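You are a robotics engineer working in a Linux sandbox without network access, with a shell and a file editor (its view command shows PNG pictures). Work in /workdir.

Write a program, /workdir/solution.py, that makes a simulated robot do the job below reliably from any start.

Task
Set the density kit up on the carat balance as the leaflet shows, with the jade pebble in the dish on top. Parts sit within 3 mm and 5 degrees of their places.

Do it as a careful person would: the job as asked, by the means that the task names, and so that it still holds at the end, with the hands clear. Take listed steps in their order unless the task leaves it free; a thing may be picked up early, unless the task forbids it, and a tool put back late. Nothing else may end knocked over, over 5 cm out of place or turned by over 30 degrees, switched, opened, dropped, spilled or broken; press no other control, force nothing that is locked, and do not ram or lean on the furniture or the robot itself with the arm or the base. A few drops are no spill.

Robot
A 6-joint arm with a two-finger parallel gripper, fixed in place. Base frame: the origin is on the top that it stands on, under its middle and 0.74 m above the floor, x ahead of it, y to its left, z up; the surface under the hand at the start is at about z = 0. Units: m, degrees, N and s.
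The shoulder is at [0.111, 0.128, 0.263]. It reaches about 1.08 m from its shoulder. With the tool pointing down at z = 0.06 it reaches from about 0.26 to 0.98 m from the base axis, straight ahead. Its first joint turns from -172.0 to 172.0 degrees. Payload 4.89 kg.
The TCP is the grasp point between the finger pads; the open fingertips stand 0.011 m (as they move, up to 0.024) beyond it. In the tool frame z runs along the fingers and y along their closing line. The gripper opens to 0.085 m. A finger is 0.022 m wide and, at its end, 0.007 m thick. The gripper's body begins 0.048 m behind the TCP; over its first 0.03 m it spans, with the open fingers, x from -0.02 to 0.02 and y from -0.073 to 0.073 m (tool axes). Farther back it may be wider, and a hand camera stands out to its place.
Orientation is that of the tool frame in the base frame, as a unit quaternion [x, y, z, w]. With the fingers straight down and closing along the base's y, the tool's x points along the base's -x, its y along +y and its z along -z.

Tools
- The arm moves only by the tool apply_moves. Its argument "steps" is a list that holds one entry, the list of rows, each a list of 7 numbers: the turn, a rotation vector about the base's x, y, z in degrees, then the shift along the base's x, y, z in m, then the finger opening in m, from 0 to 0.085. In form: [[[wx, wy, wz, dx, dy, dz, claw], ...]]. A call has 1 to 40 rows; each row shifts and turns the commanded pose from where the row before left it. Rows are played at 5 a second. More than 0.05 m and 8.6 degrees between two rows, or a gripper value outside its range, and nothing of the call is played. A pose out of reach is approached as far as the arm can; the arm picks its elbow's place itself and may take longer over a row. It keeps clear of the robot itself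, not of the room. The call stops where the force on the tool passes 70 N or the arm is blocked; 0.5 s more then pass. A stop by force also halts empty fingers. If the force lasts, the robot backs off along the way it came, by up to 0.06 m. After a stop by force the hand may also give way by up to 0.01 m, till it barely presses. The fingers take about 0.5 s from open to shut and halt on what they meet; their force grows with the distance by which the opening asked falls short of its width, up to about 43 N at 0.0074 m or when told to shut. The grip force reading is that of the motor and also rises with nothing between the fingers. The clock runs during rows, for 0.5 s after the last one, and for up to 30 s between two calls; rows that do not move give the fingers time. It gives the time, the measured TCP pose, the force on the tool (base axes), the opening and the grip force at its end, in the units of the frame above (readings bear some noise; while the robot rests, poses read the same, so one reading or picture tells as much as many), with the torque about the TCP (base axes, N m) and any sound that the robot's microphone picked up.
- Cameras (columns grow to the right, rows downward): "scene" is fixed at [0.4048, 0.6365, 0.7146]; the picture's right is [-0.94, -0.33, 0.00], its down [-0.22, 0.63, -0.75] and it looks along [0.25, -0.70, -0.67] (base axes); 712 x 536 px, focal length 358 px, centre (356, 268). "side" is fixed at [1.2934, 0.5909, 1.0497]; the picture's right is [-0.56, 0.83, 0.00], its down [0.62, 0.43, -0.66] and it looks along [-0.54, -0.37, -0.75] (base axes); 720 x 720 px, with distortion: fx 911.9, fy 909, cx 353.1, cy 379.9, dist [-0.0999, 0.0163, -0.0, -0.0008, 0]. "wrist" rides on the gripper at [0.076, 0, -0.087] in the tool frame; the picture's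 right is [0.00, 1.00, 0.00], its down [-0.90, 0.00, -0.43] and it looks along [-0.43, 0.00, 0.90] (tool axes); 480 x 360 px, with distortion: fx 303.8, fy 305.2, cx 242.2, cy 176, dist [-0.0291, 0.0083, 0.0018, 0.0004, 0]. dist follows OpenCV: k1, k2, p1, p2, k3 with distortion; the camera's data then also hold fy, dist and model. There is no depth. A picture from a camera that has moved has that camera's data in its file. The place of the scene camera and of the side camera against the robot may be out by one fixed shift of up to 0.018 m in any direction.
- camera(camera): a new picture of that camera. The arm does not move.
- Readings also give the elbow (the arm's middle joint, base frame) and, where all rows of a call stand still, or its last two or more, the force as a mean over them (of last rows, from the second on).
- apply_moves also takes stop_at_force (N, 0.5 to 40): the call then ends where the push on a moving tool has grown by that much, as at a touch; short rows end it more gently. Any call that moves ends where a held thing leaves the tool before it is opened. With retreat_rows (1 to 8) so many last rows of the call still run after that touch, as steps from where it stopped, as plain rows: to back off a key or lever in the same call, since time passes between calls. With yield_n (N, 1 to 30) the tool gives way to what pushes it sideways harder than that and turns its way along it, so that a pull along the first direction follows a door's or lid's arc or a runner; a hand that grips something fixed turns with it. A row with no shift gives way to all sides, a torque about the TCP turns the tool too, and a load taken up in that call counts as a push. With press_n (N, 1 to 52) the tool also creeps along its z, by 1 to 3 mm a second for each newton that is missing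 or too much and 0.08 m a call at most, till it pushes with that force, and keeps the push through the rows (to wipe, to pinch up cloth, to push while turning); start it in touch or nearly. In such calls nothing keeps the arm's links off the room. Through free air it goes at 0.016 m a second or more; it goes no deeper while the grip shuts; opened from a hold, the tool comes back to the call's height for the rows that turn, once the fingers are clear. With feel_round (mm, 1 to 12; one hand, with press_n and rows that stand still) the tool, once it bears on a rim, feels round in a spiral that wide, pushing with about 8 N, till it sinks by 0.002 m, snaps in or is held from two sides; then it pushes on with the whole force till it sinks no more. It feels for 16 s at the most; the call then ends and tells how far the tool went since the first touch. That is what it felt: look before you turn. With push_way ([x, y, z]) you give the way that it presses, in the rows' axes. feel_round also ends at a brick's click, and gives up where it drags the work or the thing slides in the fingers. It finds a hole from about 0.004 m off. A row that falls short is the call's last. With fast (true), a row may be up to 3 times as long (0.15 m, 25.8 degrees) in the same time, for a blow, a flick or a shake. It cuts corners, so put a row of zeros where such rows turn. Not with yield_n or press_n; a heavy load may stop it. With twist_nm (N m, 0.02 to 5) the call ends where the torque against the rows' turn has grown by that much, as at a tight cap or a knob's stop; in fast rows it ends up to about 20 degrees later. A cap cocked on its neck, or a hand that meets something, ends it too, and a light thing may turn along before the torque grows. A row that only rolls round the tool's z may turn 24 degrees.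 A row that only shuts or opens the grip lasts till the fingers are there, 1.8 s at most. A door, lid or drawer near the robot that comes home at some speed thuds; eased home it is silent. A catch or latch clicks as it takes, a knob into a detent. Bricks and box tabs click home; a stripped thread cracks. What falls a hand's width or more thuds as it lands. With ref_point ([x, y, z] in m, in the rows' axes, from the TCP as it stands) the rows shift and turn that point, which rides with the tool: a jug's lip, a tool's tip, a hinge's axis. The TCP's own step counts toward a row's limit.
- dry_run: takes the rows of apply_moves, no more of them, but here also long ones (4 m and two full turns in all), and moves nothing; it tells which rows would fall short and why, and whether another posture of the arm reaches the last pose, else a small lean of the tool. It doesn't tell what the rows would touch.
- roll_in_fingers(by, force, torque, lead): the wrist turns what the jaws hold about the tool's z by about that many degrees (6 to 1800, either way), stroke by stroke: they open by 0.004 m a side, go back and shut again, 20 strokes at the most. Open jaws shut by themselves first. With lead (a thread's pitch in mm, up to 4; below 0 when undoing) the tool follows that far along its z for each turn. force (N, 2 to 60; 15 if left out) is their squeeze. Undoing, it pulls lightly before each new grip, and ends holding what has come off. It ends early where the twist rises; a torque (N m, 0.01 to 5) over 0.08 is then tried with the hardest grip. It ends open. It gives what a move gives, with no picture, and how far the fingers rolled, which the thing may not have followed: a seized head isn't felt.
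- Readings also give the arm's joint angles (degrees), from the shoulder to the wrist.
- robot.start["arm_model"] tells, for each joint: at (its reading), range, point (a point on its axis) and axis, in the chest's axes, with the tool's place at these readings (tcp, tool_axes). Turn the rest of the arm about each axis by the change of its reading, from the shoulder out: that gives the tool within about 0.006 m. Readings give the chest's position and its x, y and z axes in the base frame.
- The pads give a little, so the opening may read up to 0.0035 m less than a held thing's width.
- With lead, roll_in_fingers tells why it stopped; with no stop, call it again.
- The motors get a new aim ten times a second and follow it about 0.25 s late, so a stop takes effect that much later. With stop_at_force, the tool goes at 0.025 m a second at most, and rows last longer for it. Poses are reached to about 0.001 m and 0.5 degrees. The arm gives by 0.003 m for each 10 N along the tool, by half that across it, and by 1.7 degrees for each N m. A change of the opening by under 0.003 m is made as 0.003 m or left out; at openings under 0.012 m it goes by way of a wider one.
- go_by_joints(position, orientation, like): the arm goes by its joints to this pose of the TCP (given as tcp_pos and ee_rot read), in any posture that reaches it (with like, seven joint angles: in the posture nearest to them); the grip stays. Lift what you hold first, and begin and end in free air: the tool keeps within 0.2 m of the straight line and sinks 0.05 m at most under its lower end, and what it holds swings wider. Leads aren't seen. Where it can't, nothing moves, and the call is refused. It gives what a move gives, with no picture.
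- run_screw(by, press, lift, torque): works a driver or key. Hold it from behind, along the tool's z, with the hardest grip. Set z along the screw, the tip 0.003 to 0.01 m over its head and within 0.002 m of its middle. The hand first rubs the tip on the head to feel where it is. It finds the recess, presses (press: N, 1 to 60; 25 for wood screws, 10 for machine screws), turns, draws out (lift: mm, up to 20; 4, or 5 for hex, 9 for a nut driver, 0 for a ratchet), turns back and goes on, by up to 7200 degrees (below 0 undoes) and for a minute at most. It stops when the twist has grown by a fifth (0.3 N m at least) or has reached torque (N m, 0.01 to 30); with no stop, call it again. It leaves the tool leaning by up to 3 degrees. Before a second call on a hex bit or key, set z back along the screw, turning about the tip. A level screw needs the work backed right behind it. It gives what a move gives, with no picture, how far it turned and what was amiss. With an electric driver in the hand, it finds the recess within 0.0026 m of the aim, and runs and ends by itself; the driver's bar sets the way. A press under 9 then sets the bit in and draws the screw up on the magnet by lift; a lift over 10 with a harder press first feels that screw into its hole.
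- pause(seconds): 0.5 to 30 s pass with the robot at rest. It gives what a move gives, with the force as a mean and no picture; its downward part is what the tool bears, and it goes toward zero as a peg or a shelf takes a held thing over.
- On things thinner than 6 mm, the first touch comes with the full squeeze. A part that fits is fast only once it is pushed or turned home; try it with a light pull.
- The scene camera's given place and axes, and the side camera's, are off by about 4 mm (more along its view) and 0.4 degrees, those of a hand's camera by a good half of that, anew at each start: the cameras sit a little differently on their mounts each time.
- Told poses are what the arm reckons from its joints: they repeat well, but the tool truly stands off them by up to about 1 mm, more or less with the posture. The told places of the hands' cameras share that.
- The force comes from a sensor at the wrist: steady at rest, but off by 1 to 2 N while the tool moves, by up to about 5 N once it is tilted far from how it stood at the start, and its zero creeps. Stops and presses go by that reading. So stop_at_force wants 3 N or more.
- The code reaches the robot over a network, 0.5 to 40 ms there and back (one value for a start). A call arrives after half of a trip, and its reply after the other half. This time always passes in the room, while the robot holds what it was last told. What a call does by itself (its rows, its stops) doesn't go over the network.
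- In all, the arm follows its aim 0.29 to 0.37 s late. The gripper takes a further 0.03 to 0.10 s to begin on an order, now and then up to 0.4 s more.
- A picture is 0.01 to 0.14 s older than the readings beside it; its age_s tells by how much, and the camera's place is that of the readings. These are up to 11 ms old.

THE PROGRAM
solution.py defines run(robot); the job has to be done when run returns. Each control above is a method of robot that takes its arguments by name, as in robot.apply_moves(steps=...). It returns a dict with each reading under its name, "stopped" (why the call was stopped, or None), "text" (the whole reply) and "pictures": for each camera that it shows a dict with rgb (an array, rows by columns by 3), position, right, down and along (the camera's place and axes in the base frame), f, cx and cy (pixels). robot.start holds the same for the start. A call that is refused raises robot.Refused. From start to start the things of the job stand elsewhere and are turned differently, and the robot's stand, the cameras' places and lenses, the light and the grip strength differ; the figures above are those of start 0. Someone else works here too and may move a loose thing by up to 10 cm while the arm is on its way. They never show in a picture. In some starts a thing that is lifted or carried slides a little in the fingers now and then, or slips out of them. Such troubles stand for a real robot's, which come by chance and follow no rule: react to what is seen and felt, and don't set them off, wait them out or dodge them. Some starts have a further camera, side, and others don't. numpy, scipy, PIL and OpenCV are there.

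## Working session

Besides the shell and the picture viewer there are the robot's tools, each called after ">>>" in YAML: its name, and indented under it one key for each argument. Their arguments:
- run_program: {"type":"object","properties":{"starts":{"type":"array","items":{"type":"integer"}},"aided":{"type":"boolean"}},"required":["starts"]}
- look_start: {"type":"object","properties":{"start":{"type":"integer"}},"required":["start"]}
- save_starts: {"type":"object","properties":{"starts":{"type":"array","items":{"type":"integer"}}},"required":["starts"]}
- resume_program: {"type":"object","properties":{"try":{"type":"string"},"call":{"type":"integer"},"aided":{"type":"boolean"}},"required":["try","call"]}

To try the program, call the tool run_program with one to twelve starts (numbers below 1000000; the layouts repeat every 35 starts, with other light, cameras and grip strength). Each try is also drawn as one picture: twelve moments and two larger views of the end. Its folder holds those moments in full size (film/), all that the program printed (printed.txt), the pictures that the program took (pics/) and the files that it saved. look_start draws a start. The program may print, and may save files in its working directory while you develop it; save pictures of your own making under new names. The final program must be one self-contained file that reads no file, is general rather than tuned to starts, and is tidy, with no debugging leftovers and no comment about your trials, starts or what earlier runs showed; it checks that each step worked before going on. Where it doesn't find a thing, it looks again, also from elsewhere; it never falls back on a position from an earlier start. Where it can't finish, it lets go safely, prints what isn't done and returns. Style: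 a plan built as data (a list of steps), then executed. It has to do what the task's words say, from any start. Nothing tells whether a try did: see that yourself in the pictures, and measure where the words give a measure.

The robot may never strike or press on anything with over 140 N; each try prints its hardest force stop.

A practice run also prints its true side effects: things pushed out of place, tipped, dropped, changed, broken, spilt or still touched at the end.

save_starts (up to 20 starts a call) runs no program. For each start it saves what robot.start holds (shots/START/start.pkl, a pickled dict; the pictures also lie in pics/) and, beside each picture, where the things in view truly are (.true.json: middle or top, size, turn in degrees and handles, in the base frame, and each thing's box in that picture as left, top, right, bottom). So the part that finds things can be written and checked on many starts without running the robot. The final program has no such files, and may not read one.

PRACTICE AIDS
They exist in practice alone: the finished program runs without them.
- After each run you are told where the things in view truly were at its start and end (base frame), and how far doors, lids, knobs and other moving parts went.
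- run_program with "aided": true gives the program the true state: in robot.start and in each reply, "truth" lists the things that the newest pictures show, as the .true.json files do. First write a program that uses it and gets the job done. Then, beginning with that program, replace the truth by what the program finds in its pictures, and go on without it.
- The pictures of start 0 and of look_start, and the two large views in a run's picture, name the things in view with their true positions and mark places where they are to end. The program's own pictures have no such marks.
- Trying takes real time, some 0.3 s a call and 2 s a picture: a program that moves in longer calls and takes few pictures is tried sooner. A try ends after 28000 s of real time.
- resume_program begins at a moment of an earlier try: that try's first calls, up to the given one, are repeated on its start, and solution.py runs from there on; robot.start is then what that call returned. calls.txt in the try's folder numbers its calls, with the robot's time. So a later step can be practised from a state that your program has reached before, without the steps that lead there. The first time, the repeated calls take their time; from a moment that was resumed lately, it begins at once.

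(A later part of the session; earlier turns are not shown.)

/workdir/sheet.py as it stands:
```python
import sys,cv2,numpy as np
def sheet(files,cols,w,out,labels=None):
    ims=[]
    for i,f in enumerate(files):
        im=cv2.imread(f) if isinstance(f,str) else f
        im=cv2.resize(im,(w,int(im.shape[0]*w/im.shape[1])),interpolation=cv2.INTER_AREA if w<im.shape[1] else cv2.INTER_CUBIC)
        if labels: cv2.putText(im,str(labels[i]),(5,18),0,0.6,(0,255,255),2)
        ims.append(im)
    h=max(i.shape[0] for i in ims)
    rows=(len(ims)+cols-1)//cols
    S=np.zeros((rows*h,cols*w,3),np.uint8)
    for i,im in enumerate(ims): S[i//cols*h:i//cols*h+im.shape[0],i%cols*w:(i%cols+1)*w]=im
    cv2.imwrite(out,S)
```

View /workdir/v/s1.png

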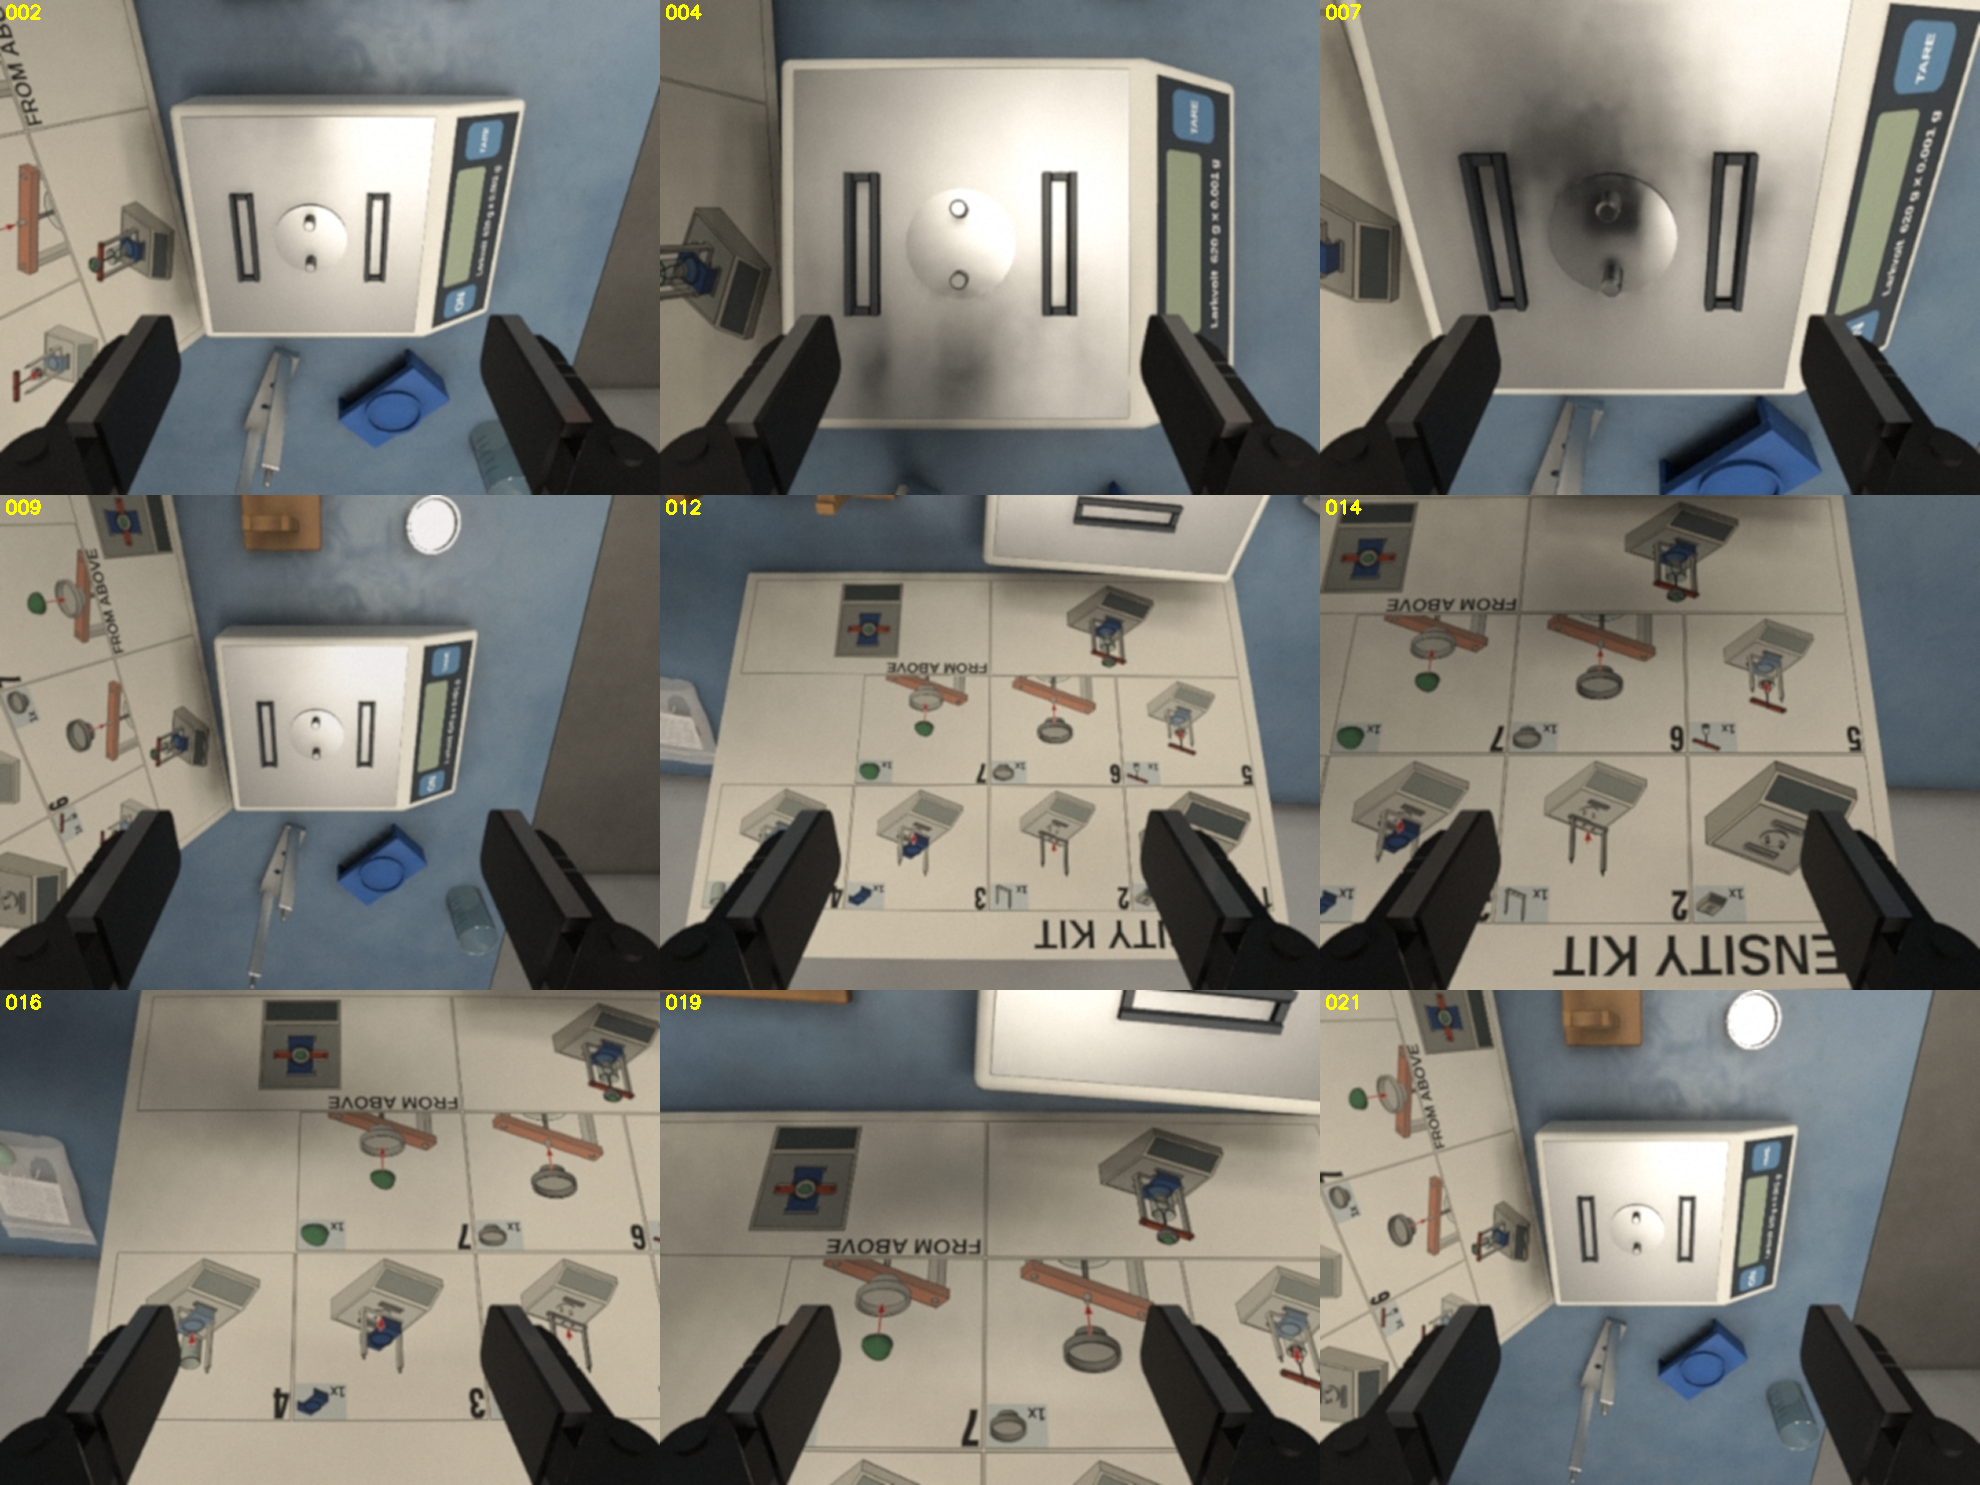

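View /workdir/v/s2.png

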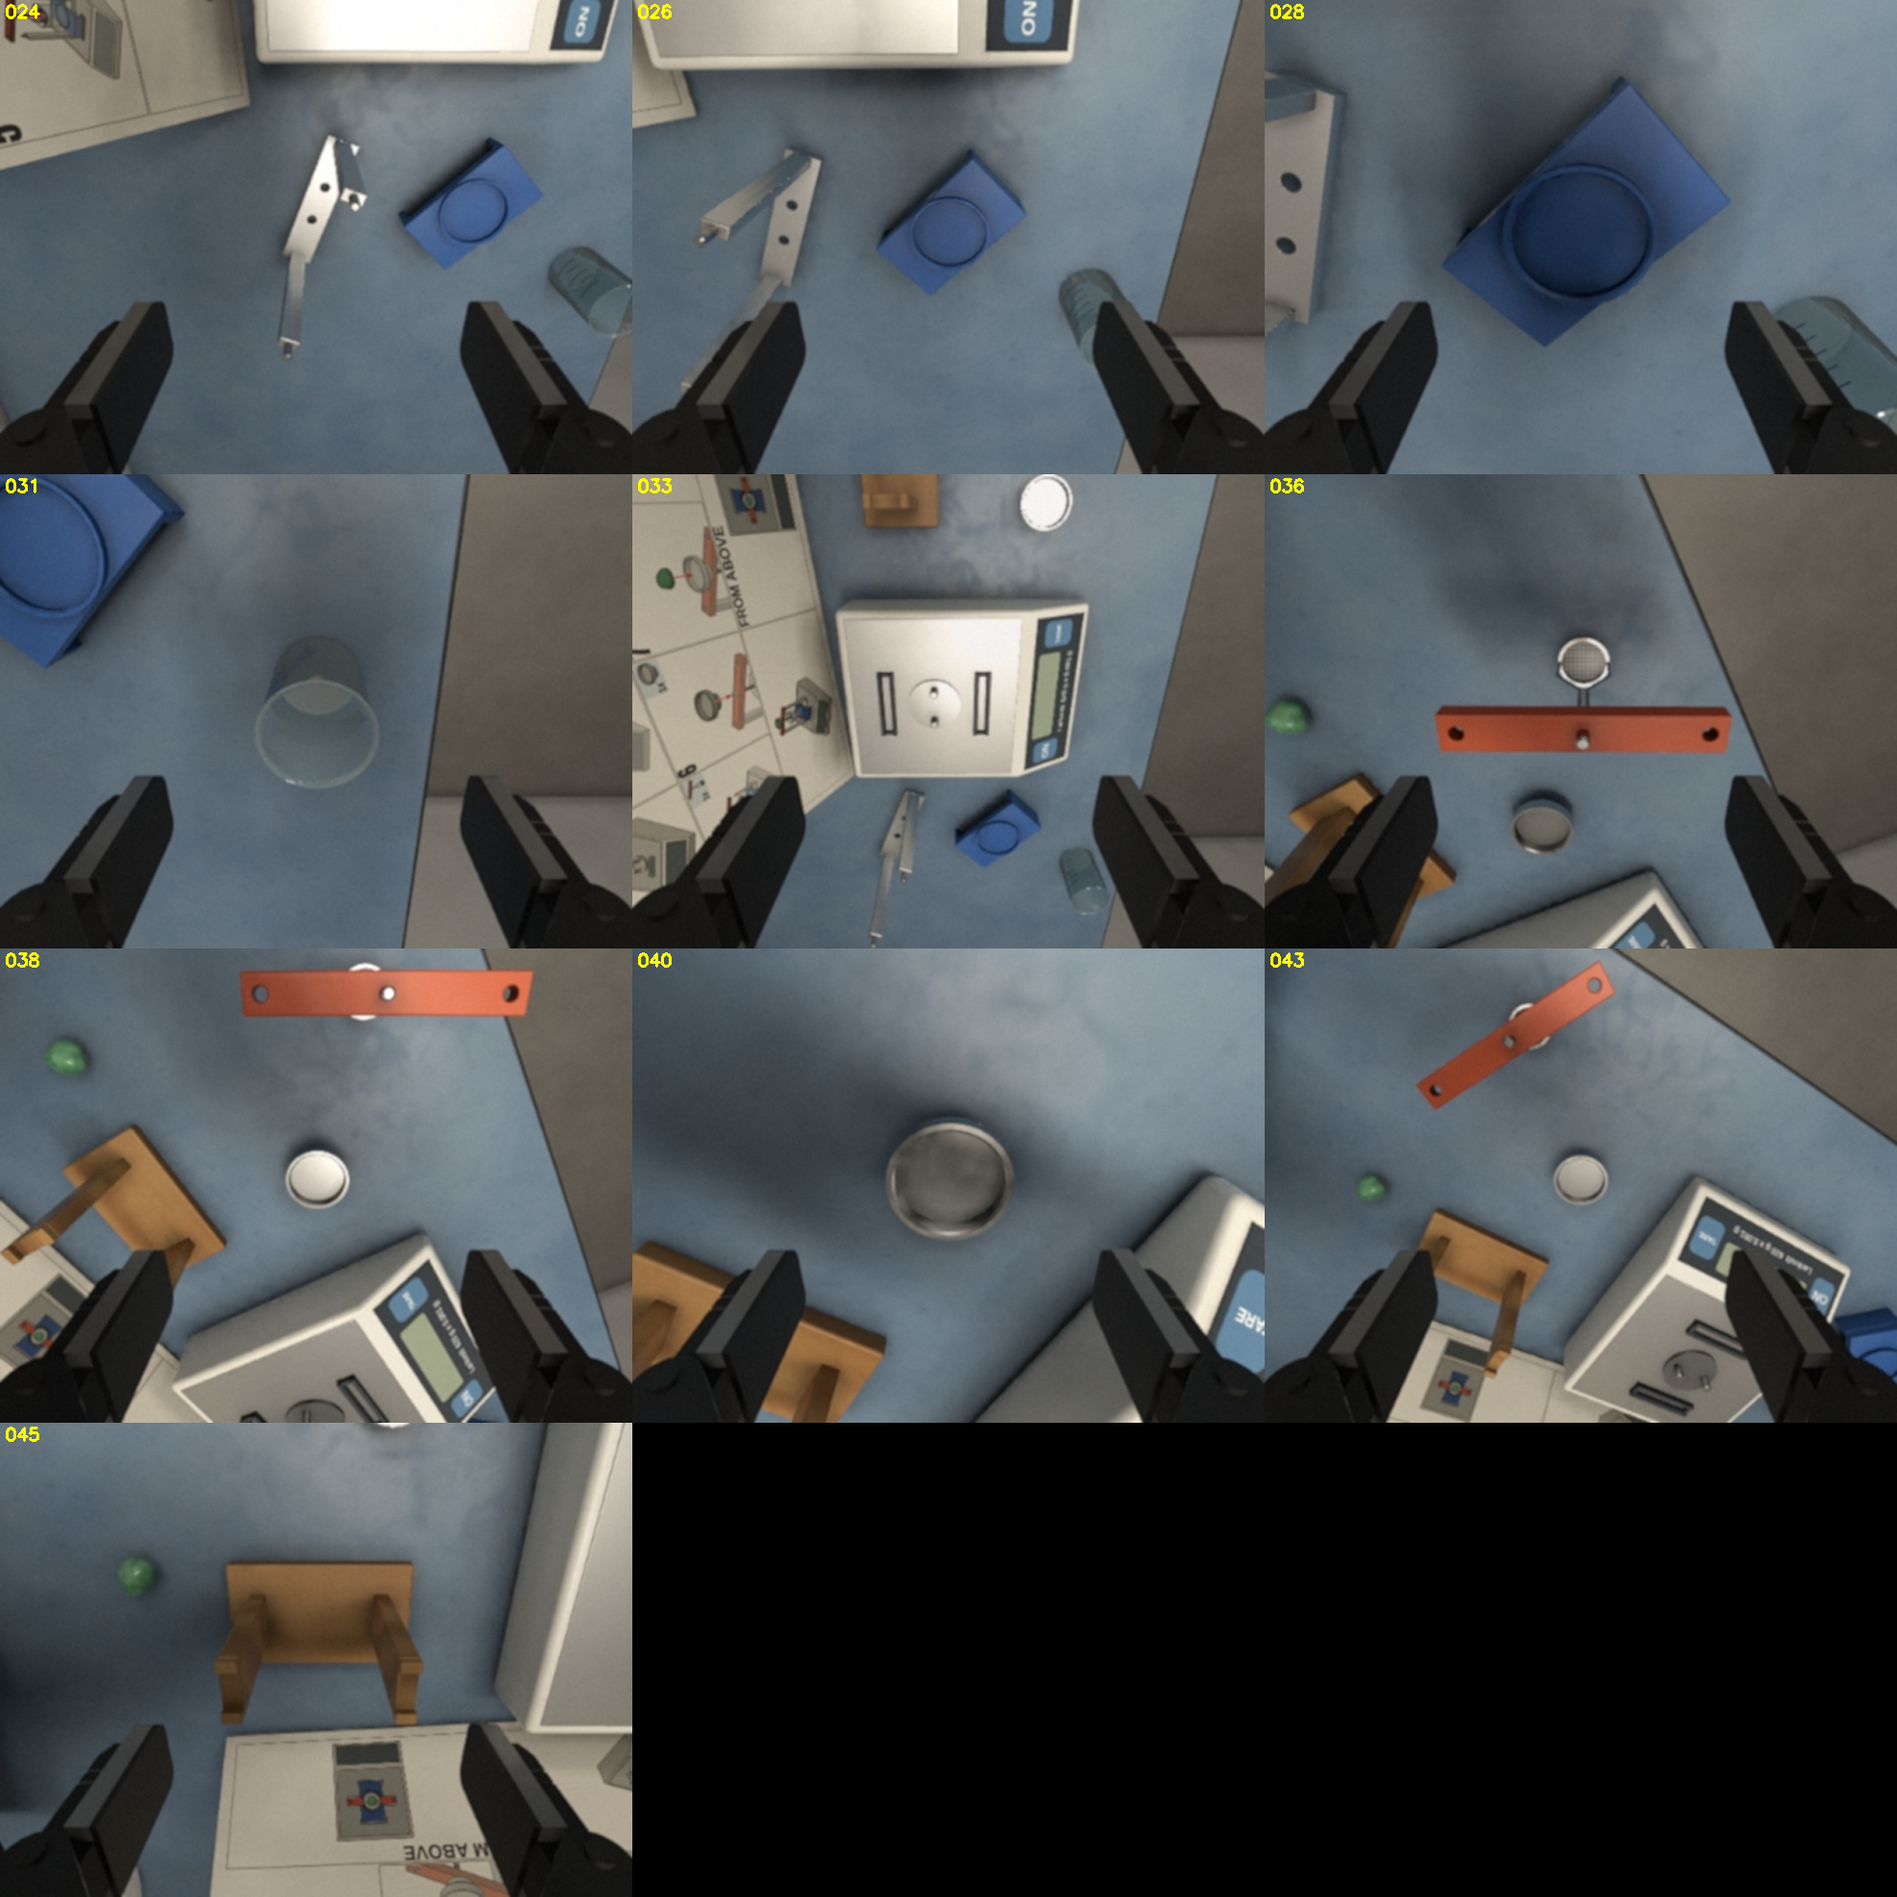

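View /workdir/runs/003_start30/pics/000_side.png

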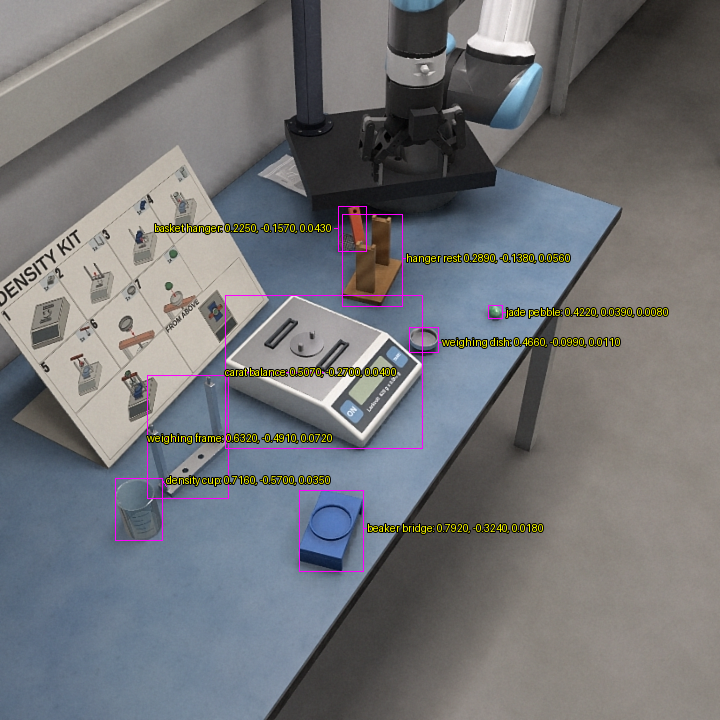

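```bash
cd /workdir
python3 -c "
from sheet import *
a=[19,12,13,14,17,34,9,23]
sheet([f'shots/{s}/pics/000_side.png' for s in a],4,490,'v/s1.png',a)
"
cat > solution.py <<'E'
import numpy as np, cv2, pickle, time
from scipy.spatial.transform import Rotation as Rot
CAM=np.array([0.076,0,-0.087])
def run(robot):
    st={'r':robot.start}
    def pose():
        return np.array(st['r']['tcp_pos']),Rot.from_quat(st['r']['ee_rot'])
    def move(p,R,claw=0.085):
        p0,R0=pose()
        rv=(R*R0.inv()).as_rotvec(degrees=True); d=np.array(p)-p0
        n=int(max(1,np.ceil(np.linalg.norm(d)/0.04),np.ceil(np.linalg.norm(rv)/8)))
        rows=[list(rv/n)+list(d/n)+[claw]]*n+[[0]*6+[claw]]*4
        st['r']=robot.apply_moves(steps=[rows])
    def down(yaw,pitch=0):
        return Rot.from_euler('z',yaw,degrees=True)*Rot.from_euler('y',pitch,degrees=True)*Rot.from_quat([0,1,0,0])
    s=robot.start['pictures']['side']
    out=[]
    p=s['position']+0.75*s['along']
    print(p)
    p=np.array([0.80,0.28,0.42])
    for yaw,pitch,claw in [(34,-45,0.085),(34,-45,0.058),(34,-45,0.02),(34,-45,0.0),(34,0,0.085)]:
        move(p,down(yaw,pitch),claw)
        r=robot.camera(camera='side'); w=robot.camera(camera='wrist'); out.append((st['r'],r,w))
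    for yaw,roll in [(124,-45),(-56,45)]:
        move(p,down(34,0)); move(p,down(yaw,0))
        move(p,down(yaw,0)*Rot.from_euler('x',roll,degrees=True))
        r=robot.camera(camera='side'); w=robot.camera(camera='wrist'); out.append((st['r'],r,w))
    move(p,down(0,0))
    print(robot.dry_run(steps=[[[0,0,0,0.19,-0.114,-0.39,0.085]]]))
    print(robot.dry_run(steps=[[[0,0,0,-0.62,-0.24,-0.2,0.085],[0,0,0,0,0,-0.2,0.085]]]))
    pickle.dump(out,open('out.pkl','wb'))
E
```

```text
(no output)
```

>>> run_program:
  starts: [0]

```text
start 0: the program ran to its end; ended at 30 s after 28 calls; force stops 0; side effects: none; picture: runs/005_start0/film.png
truly, at the start (base frame, m): weighing frame middle [0.807, -0.066, 0.072], turned 159.0 degrees; beaker bridge middle [0.806, 0.062, 0.018], turned -136.0 degrees; density cup middle [0.878, 0.182, 0.035], turned -30.0 degrees; basket hanger middle [0.324, 0.176, 0.053], turned 61.0 degrees; weighing dish middle [0.419, 0.089, 0.011], turned 36.0 degrees; jade pebble middle [0.26, -0.017, 0.008], turned -126.0 degrees; leaflet middle [0.522, -0.23, 0.133], turned -176.0 degrees; carat balance middle [0.6, 0.017, 0.04], turned 180.0 degrees; hanger rest middle [0.38, -0.045, 0.056], turned 180.0 degrees
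truly, at the end (base frame, m): weighing frame middle [0.807, -0.066, 0.072], turned 159.0 degrees; beaker bridge middle [0.806, 0.062, 0.018], turned -136.0 degrees; density cup middle [0.878, 0.182, 0.035], turned -30.0 degrees; basket hanger middle [0.324, 0.176, 0.053], turned 61.0 degrees; weighing dish middle [0.419, 0.089, 0.011], turned 36.0 degrees; jade pebble middle [0.26, -0.017, 0.008], turned -126.0 degrees
[0.8869  0.31265 0.4842 ]
{'stopped': None, 'text': 'would fall short: row 1 (row 1: joint 3 at its end (1 is at the shoulder); short by 0.046 m and 0.0 degrees; no clear posture reaches the last pose from here; it does with the tool turned by [21.0, -21.0, 0.0] degrees about the base axes)', 'would fall short': 'row 1 (row 1: joint 3 at its end (1 is at the shoulder); short by 0.046 m and 0.0 degrees; no clear posture reaches the last pose from here; it does with the tool turned by [21.0, -21.0, 0.0] degrees about the base axes)', 'pictures': {}}
{'stopped': None, 'text': "would fall short: row 1, 2 (row 1: the arm would meet the robot's body; short by 0.07 m and 0.0 degrees; no clear posture reaches the last pose from here)", 'would fall short': "row 1, 2 (row 1: the arm would meet the robot's body; short by 0.07 m and 0.0 degrees; no clear posture reaches the last pose from here)", 'pictures': {}}
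```

View /workdir/v/s1.png

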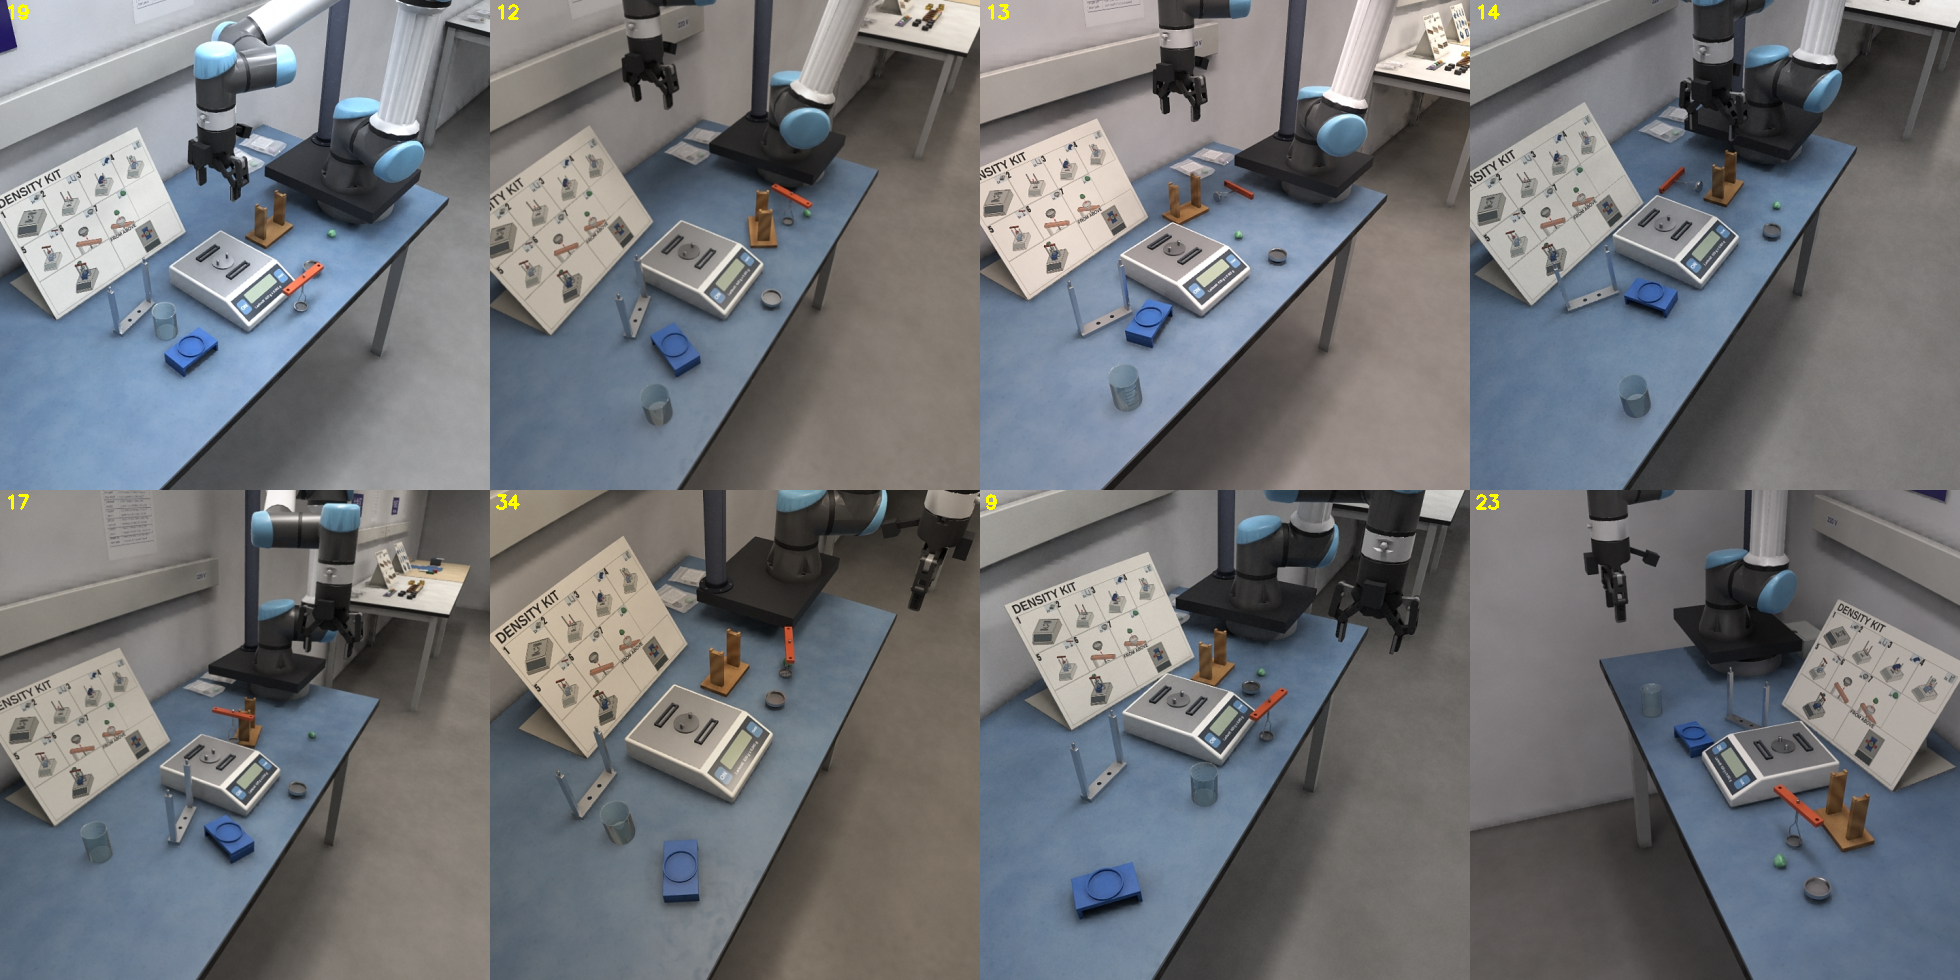

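```bash
cd /workdir; cat > g.py <<'E'
import pickle,cv2,numpy as np
from scipy.spatial.transform import Rotation as Rot
from sheet import *
out=pickle.load(open('runs/005_start0/out.pkl','rb'))
def proj(c,P):
    R=np.array([c['right'],c['down'],c['along']]); q=(np.array(P)-c['position'])@R.T
    x=q[...,0]/q[...,2]; y=q[...,1]/q[...,2]; d=c.get('dist',np.zeros(5)); r=x*x+y*y; k=1+d[0]*r+d[1]*r*r
    return np.stack([c['f']*(x*k+2*d[2]*x*y+d[3]*(r+2*x*x))+c['cx'],c.get('fy',c['f'])*(y*k+d[2]*(r+2*y*y)+2*d[3]*x*y)+c['cy']],-1)
ims=[]
for i in (0,1,2,3,5,6):
    s,r,w=out[i]
    c=r['pictures']['side']; im=(255*(c['rgb'][...,::-1]/255.)**0.55).astype(np.uint8).copy()
    R=Rot.from_quat(s['ee_rot']); p=np.array(s['tcp_pos']); print(p,s['gripper_width'], R.inv().apply(c['along']))
    im=cv2.resize(im,None,fx=2,fy=2,interpolation=cv2.INTER_CUBIC)
    for z in np.arange(0,-0.25,-0.02):
        for a in np.arange(-0.12,0.121,0.02):
            u=proj(c,p+R.apply([0,a,z] if i<4 else [a,0,z]))*2
            cv2.circle(im,(int(u[0]),int(u[1])),2,(0,0,255) if abs(a)<1e-6 else (0,255,0),-1)
    u=(proj(c,p+R.apply([0,0,-0.09]))*2).astype(int)
    im=cv2.copyMakeBorder(im,400,400,400,400,0)
    ims.append(im[u[1]+400-330:u[1]+400+330,u[0]+400-330:u[0]+400+330])
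sheet(ims,3,660,'v/s1.png')
E
python3 g.py
```

```text
[0.8    0.2792 0.4199] 0.0853 [ 0.99765476 -0.00536043  0.0676553 ]
[0.7995 0.2801 0.4199] 0.0581 [ 0.99765476 -0.00536043  0.0676553 ]
[0.7995 0.2802 0.4199] 0.0201 [0.99760929 0.00172941 0.06851064]
[0.8004 0.2805 0.4198] 0.0 [ 0.99765476 -0.00536043  0.0676553 ]
[0.7985 0.2793 0.4193] 0.0847 [-0.00108986  0.56051329  0.82809702]
[0.7986 0.28   0.4197] 0.0847 [-0.0062446  -0.56105541  0.82770697]
```

View /workdir/v/s1.png

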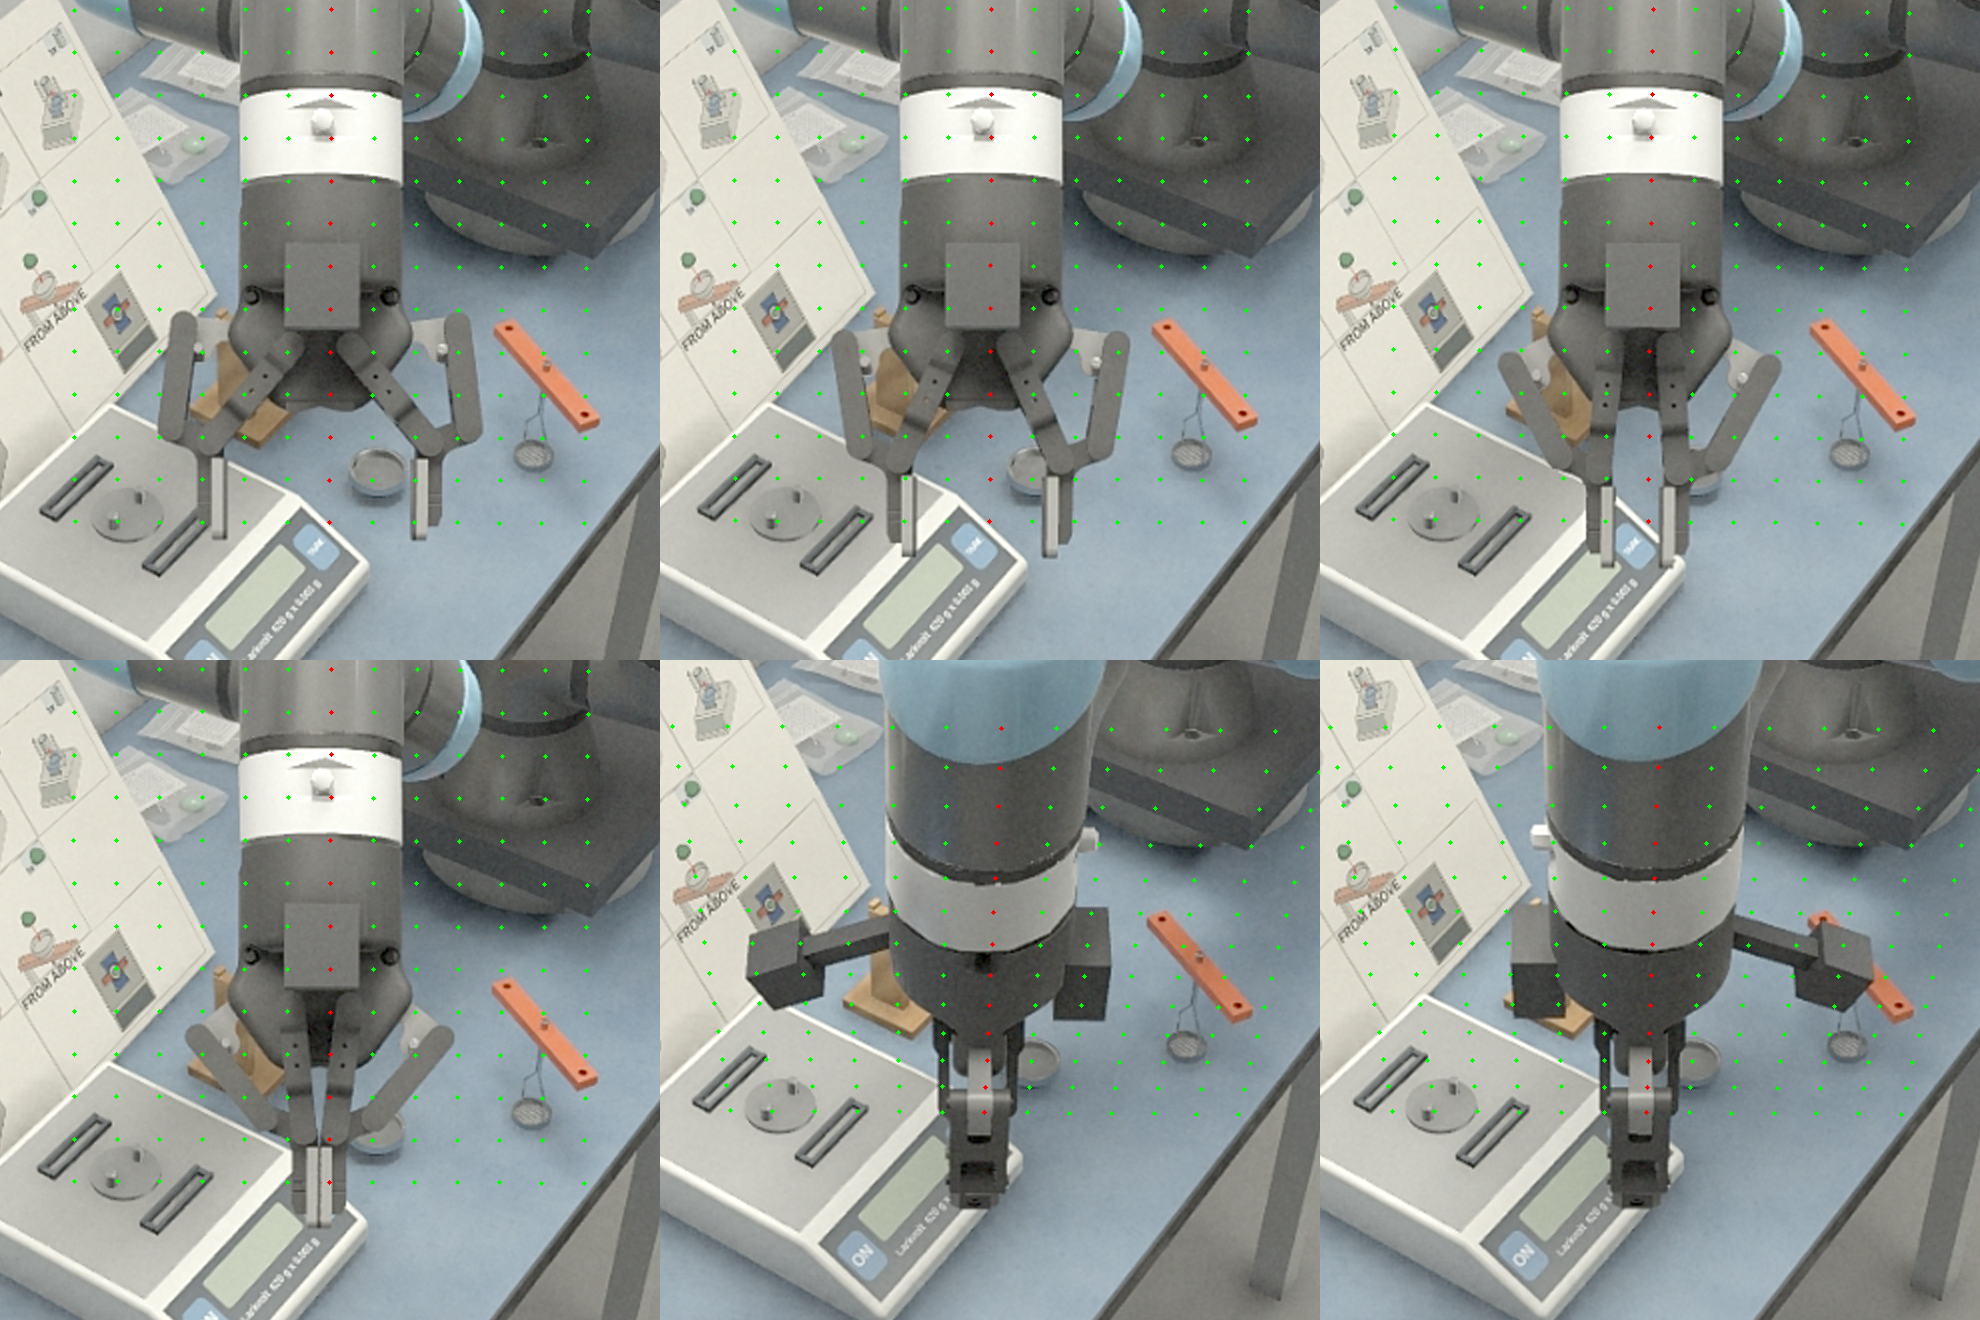

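```bash
cd /workdir; cat > tri.py <<'E'
import pickle,cv2,numpy as np,json
def ray(c,u):
    K=np.array([[c['f'],0,c['cx']],[0,c.get('fy',c['f']),c['cy']],[0,0,1.]])
    q=cv2.undistortPoints(np.array([[u]],float),K,np.array(c.get('dist',[0,0,0,0,0]),float))[0,0]
    d=q[0]*np.array(c['right'])+q[1]*np.array(c['down'])+np.array(c['along']); return np.array(c['position']),d/np.linalg.norm(d)
def tri(*obs):
    A=np.zeros((3,3));b=np.zeros(3)
    for c,u in obs:
        o,d=ray(c,u);M=np.eye(3)-np.outer(d,d);A+=M;b+=M@o
    p=np.linalg.solve(A,b)
    return p.round(4),[round(float(np.linalg.norm(np.cross(p-ray(c,u)[0],ray(c,u)[1]))),4) for c,u in obs]
def onz(c,u,z):
    o,d=ray(c,u);return (o+d*(z-o[2])/d[2]).round(4)
E
python3 -c "
from tri import *
import os
P=pickle.load(open('shots/0/start.pkl','rb'))['pictures'];a=P['scene'];b=P['side']
print('plate',tri((a,(551,346)),(b,(513,200))),tri((a,(561,264)),(b,(340,139))), onz(b,(575,132),0.1), onz(b,(427,92),0.1),onz(b,(513,217),0.07))
print('leaflet top',tri((a,(351,157)),(b,(52,228))), onz(a,(504,176),0.265),'bottom',onz(b,(170,397),0),onz(b,(319,238),0),'foot',onz(b,(73,350),0))
print('table',onz(a,(86,302),0),onz(a,(697,502),0),onz(a,(232,188),0),onz(b,(626,205),0),onz(b,(319,88),0),onz(b,(0,300),0))
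for s in sorted(int(x) for x in os.listdir('shots')):
    d=pickle.load(open(f'shots/{s}/start.pkl','rb'));print(s,d['joint angles'],end='; ')
from sheet import *
ims=[cv2.resize((255*(cv2.imread(f'shots/{s}/pics/000_{c}.png')/255.)**.6).astype(np.uint8),(720,720 if c=='side' else 542)) for s,c in [(13,'scene'),(30,'scene'),(16,'scene')]]
sheet(ims,3,660,'v/s1.png')
"
```

```text
plate (array([0.201 , 0.1461, 0.1654]), [0.0046, 0.0046]) (array([ 0.1268, -0.2359,  0.0817]), [0.0032, 0.0032]) [-0.1227  0.1179  0.1   ] [-0.0823 -0.1771  0.1   ] [0.1311 0.1251 0.07  ]
leaflet top (array([ 0.742 , -0.274 ,  0.2735]), [0.0025, 0.0025]) [ 0.327  -0.3129  0.265 ] bottom [ 0.723 -0.134  0.   ] [ 0.2969 -0.1644  0.    ] foot [ 0.7377 -0.3279  0.    ]
table [1.3148 0.257  0.    ] [-0.0861  0.2573 -0.    ] [ 1.2994 -0.4037  0.    ] [-0.1063  0.2493  0.    ] [-0.109  -0.4577  0.    ] [ 0.7265 -0.5161  0.    ]
0 [-21.5, 0.2, 0.0, 107.4, 107.6, 90.0, -21.5]; 1 [-60.9, -3.8, 0.0, 106.1, 102.4, 90.0, -60.9]; 2 [30.3, 7.5, 0.0, 95.9, 103.4, 90.0, 30.2]; 3 [3.3, -12.5, 0.0, 125.9, 113.4, 90.0, 3.3]; 4 [7.1, 12.8, 0.0, 102.6, 115.3, 90.0, 7.1]; 5 [-2.0, -2.8, 0.0, 120.5, 117.7, 90.0, -2.0]; 6 [-61.7, -7.3, 0.0, 120.1, 112.8, 90.0, -61.8]; 8 [-83.8, 17.7, 0.0, 88.7, 106.4, 90.0, -83.8]; 9 [29.5, 15.8, 0.0, 96.8, 112.6, 90.0, 29.5]; 10 [30.5, 2.1, 0.0, 113.3, 115.3, 90.0, 30.4]; 11 [-19.6, -6.2, 0.0, 110.2, 104.1, 90.0, -19.7]; 12 [-53.8, -15.3, 0.0, 120.7, 105.4, 90.0, -53.8]; 13 [-43.2, -10.8, 0.0, 118.0, 107.3, 89.9, -43.0]; 14 [-8.9, -9.6, 0.0, 119.8, 110.3, 90.0, -8.9]; 15 [-43.4, 12.6, 0.0, 91.5, 104.1, 90.0, -43.5]; 16 [-97.0, -5.7, 0.0, 108.2, 102.5, 89.9, -96.9]; 17 [22.9, -2.8, 0.0, 110.8, 107.9, 90.0, 22.9]; 18 [-37.6, -3.3, 0.0, 112.5, 109.2, 90.0, -37.5]; 19 [-25.1, -2.7, 0.0, 117.7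, 114.9, 90.0, -25.1]; 20 [-61.4, -4.3, 0.0, 112.3, 108.0, 90.0, -61.4]; 21 [-30.9, 4.9, 0.0, 103.6, 108.5, 90.0, -30.9]; 22 [-4.7, 4.4, 0.0, 98.1, 102.3, 90.1, -4.8]; 23 [25.1, -0.5, 0.0, 108.0, 107.5, 90.0, 25.1]; 24 [8.5, -13.3, 0.0, 124.3, 111.1, 90.0, 8.6]; 25 [-114.0, 42.1, 0.0, 50.1, 92.2, 90.0, -114.0]; 26 [4.2, 2.5, 0.0, 114.8, 117.3, 90.0, 4.2]; 27 [-10.1, -8.5, 0.0, 111.2, 102.8, 90.1, -10.0]; 28 [-17.1, 15.0, 0.0, 98.7, 113.7, 90.0, -17.2]; 29 [-14.8, 5.0, 0.0, 107.1, 112.1, 90.1, -14.9]; 30 [-38.7, -14.6, 0.0, 122.3, 107.7, 90.0, -38.7]; 31 [-21.3, 4.8, 0.0, 99.1, 104.0, 90.0, -21.3]; 32 [-2.9, -7.5, 0.0, 124.4, 117.0, 90.0, -2.9]; 33 [6.5, -2.6, 0.0, 110.2, 107.6, 90.0, 6.5]; 34 [-57.0, -2.4, 0.0, 113.4, 111.0, 90.0, -57.0]; 42 [-83.8, 1.3, 0.0, 101.1, 102.3, 90.1, -83.9]; 
```

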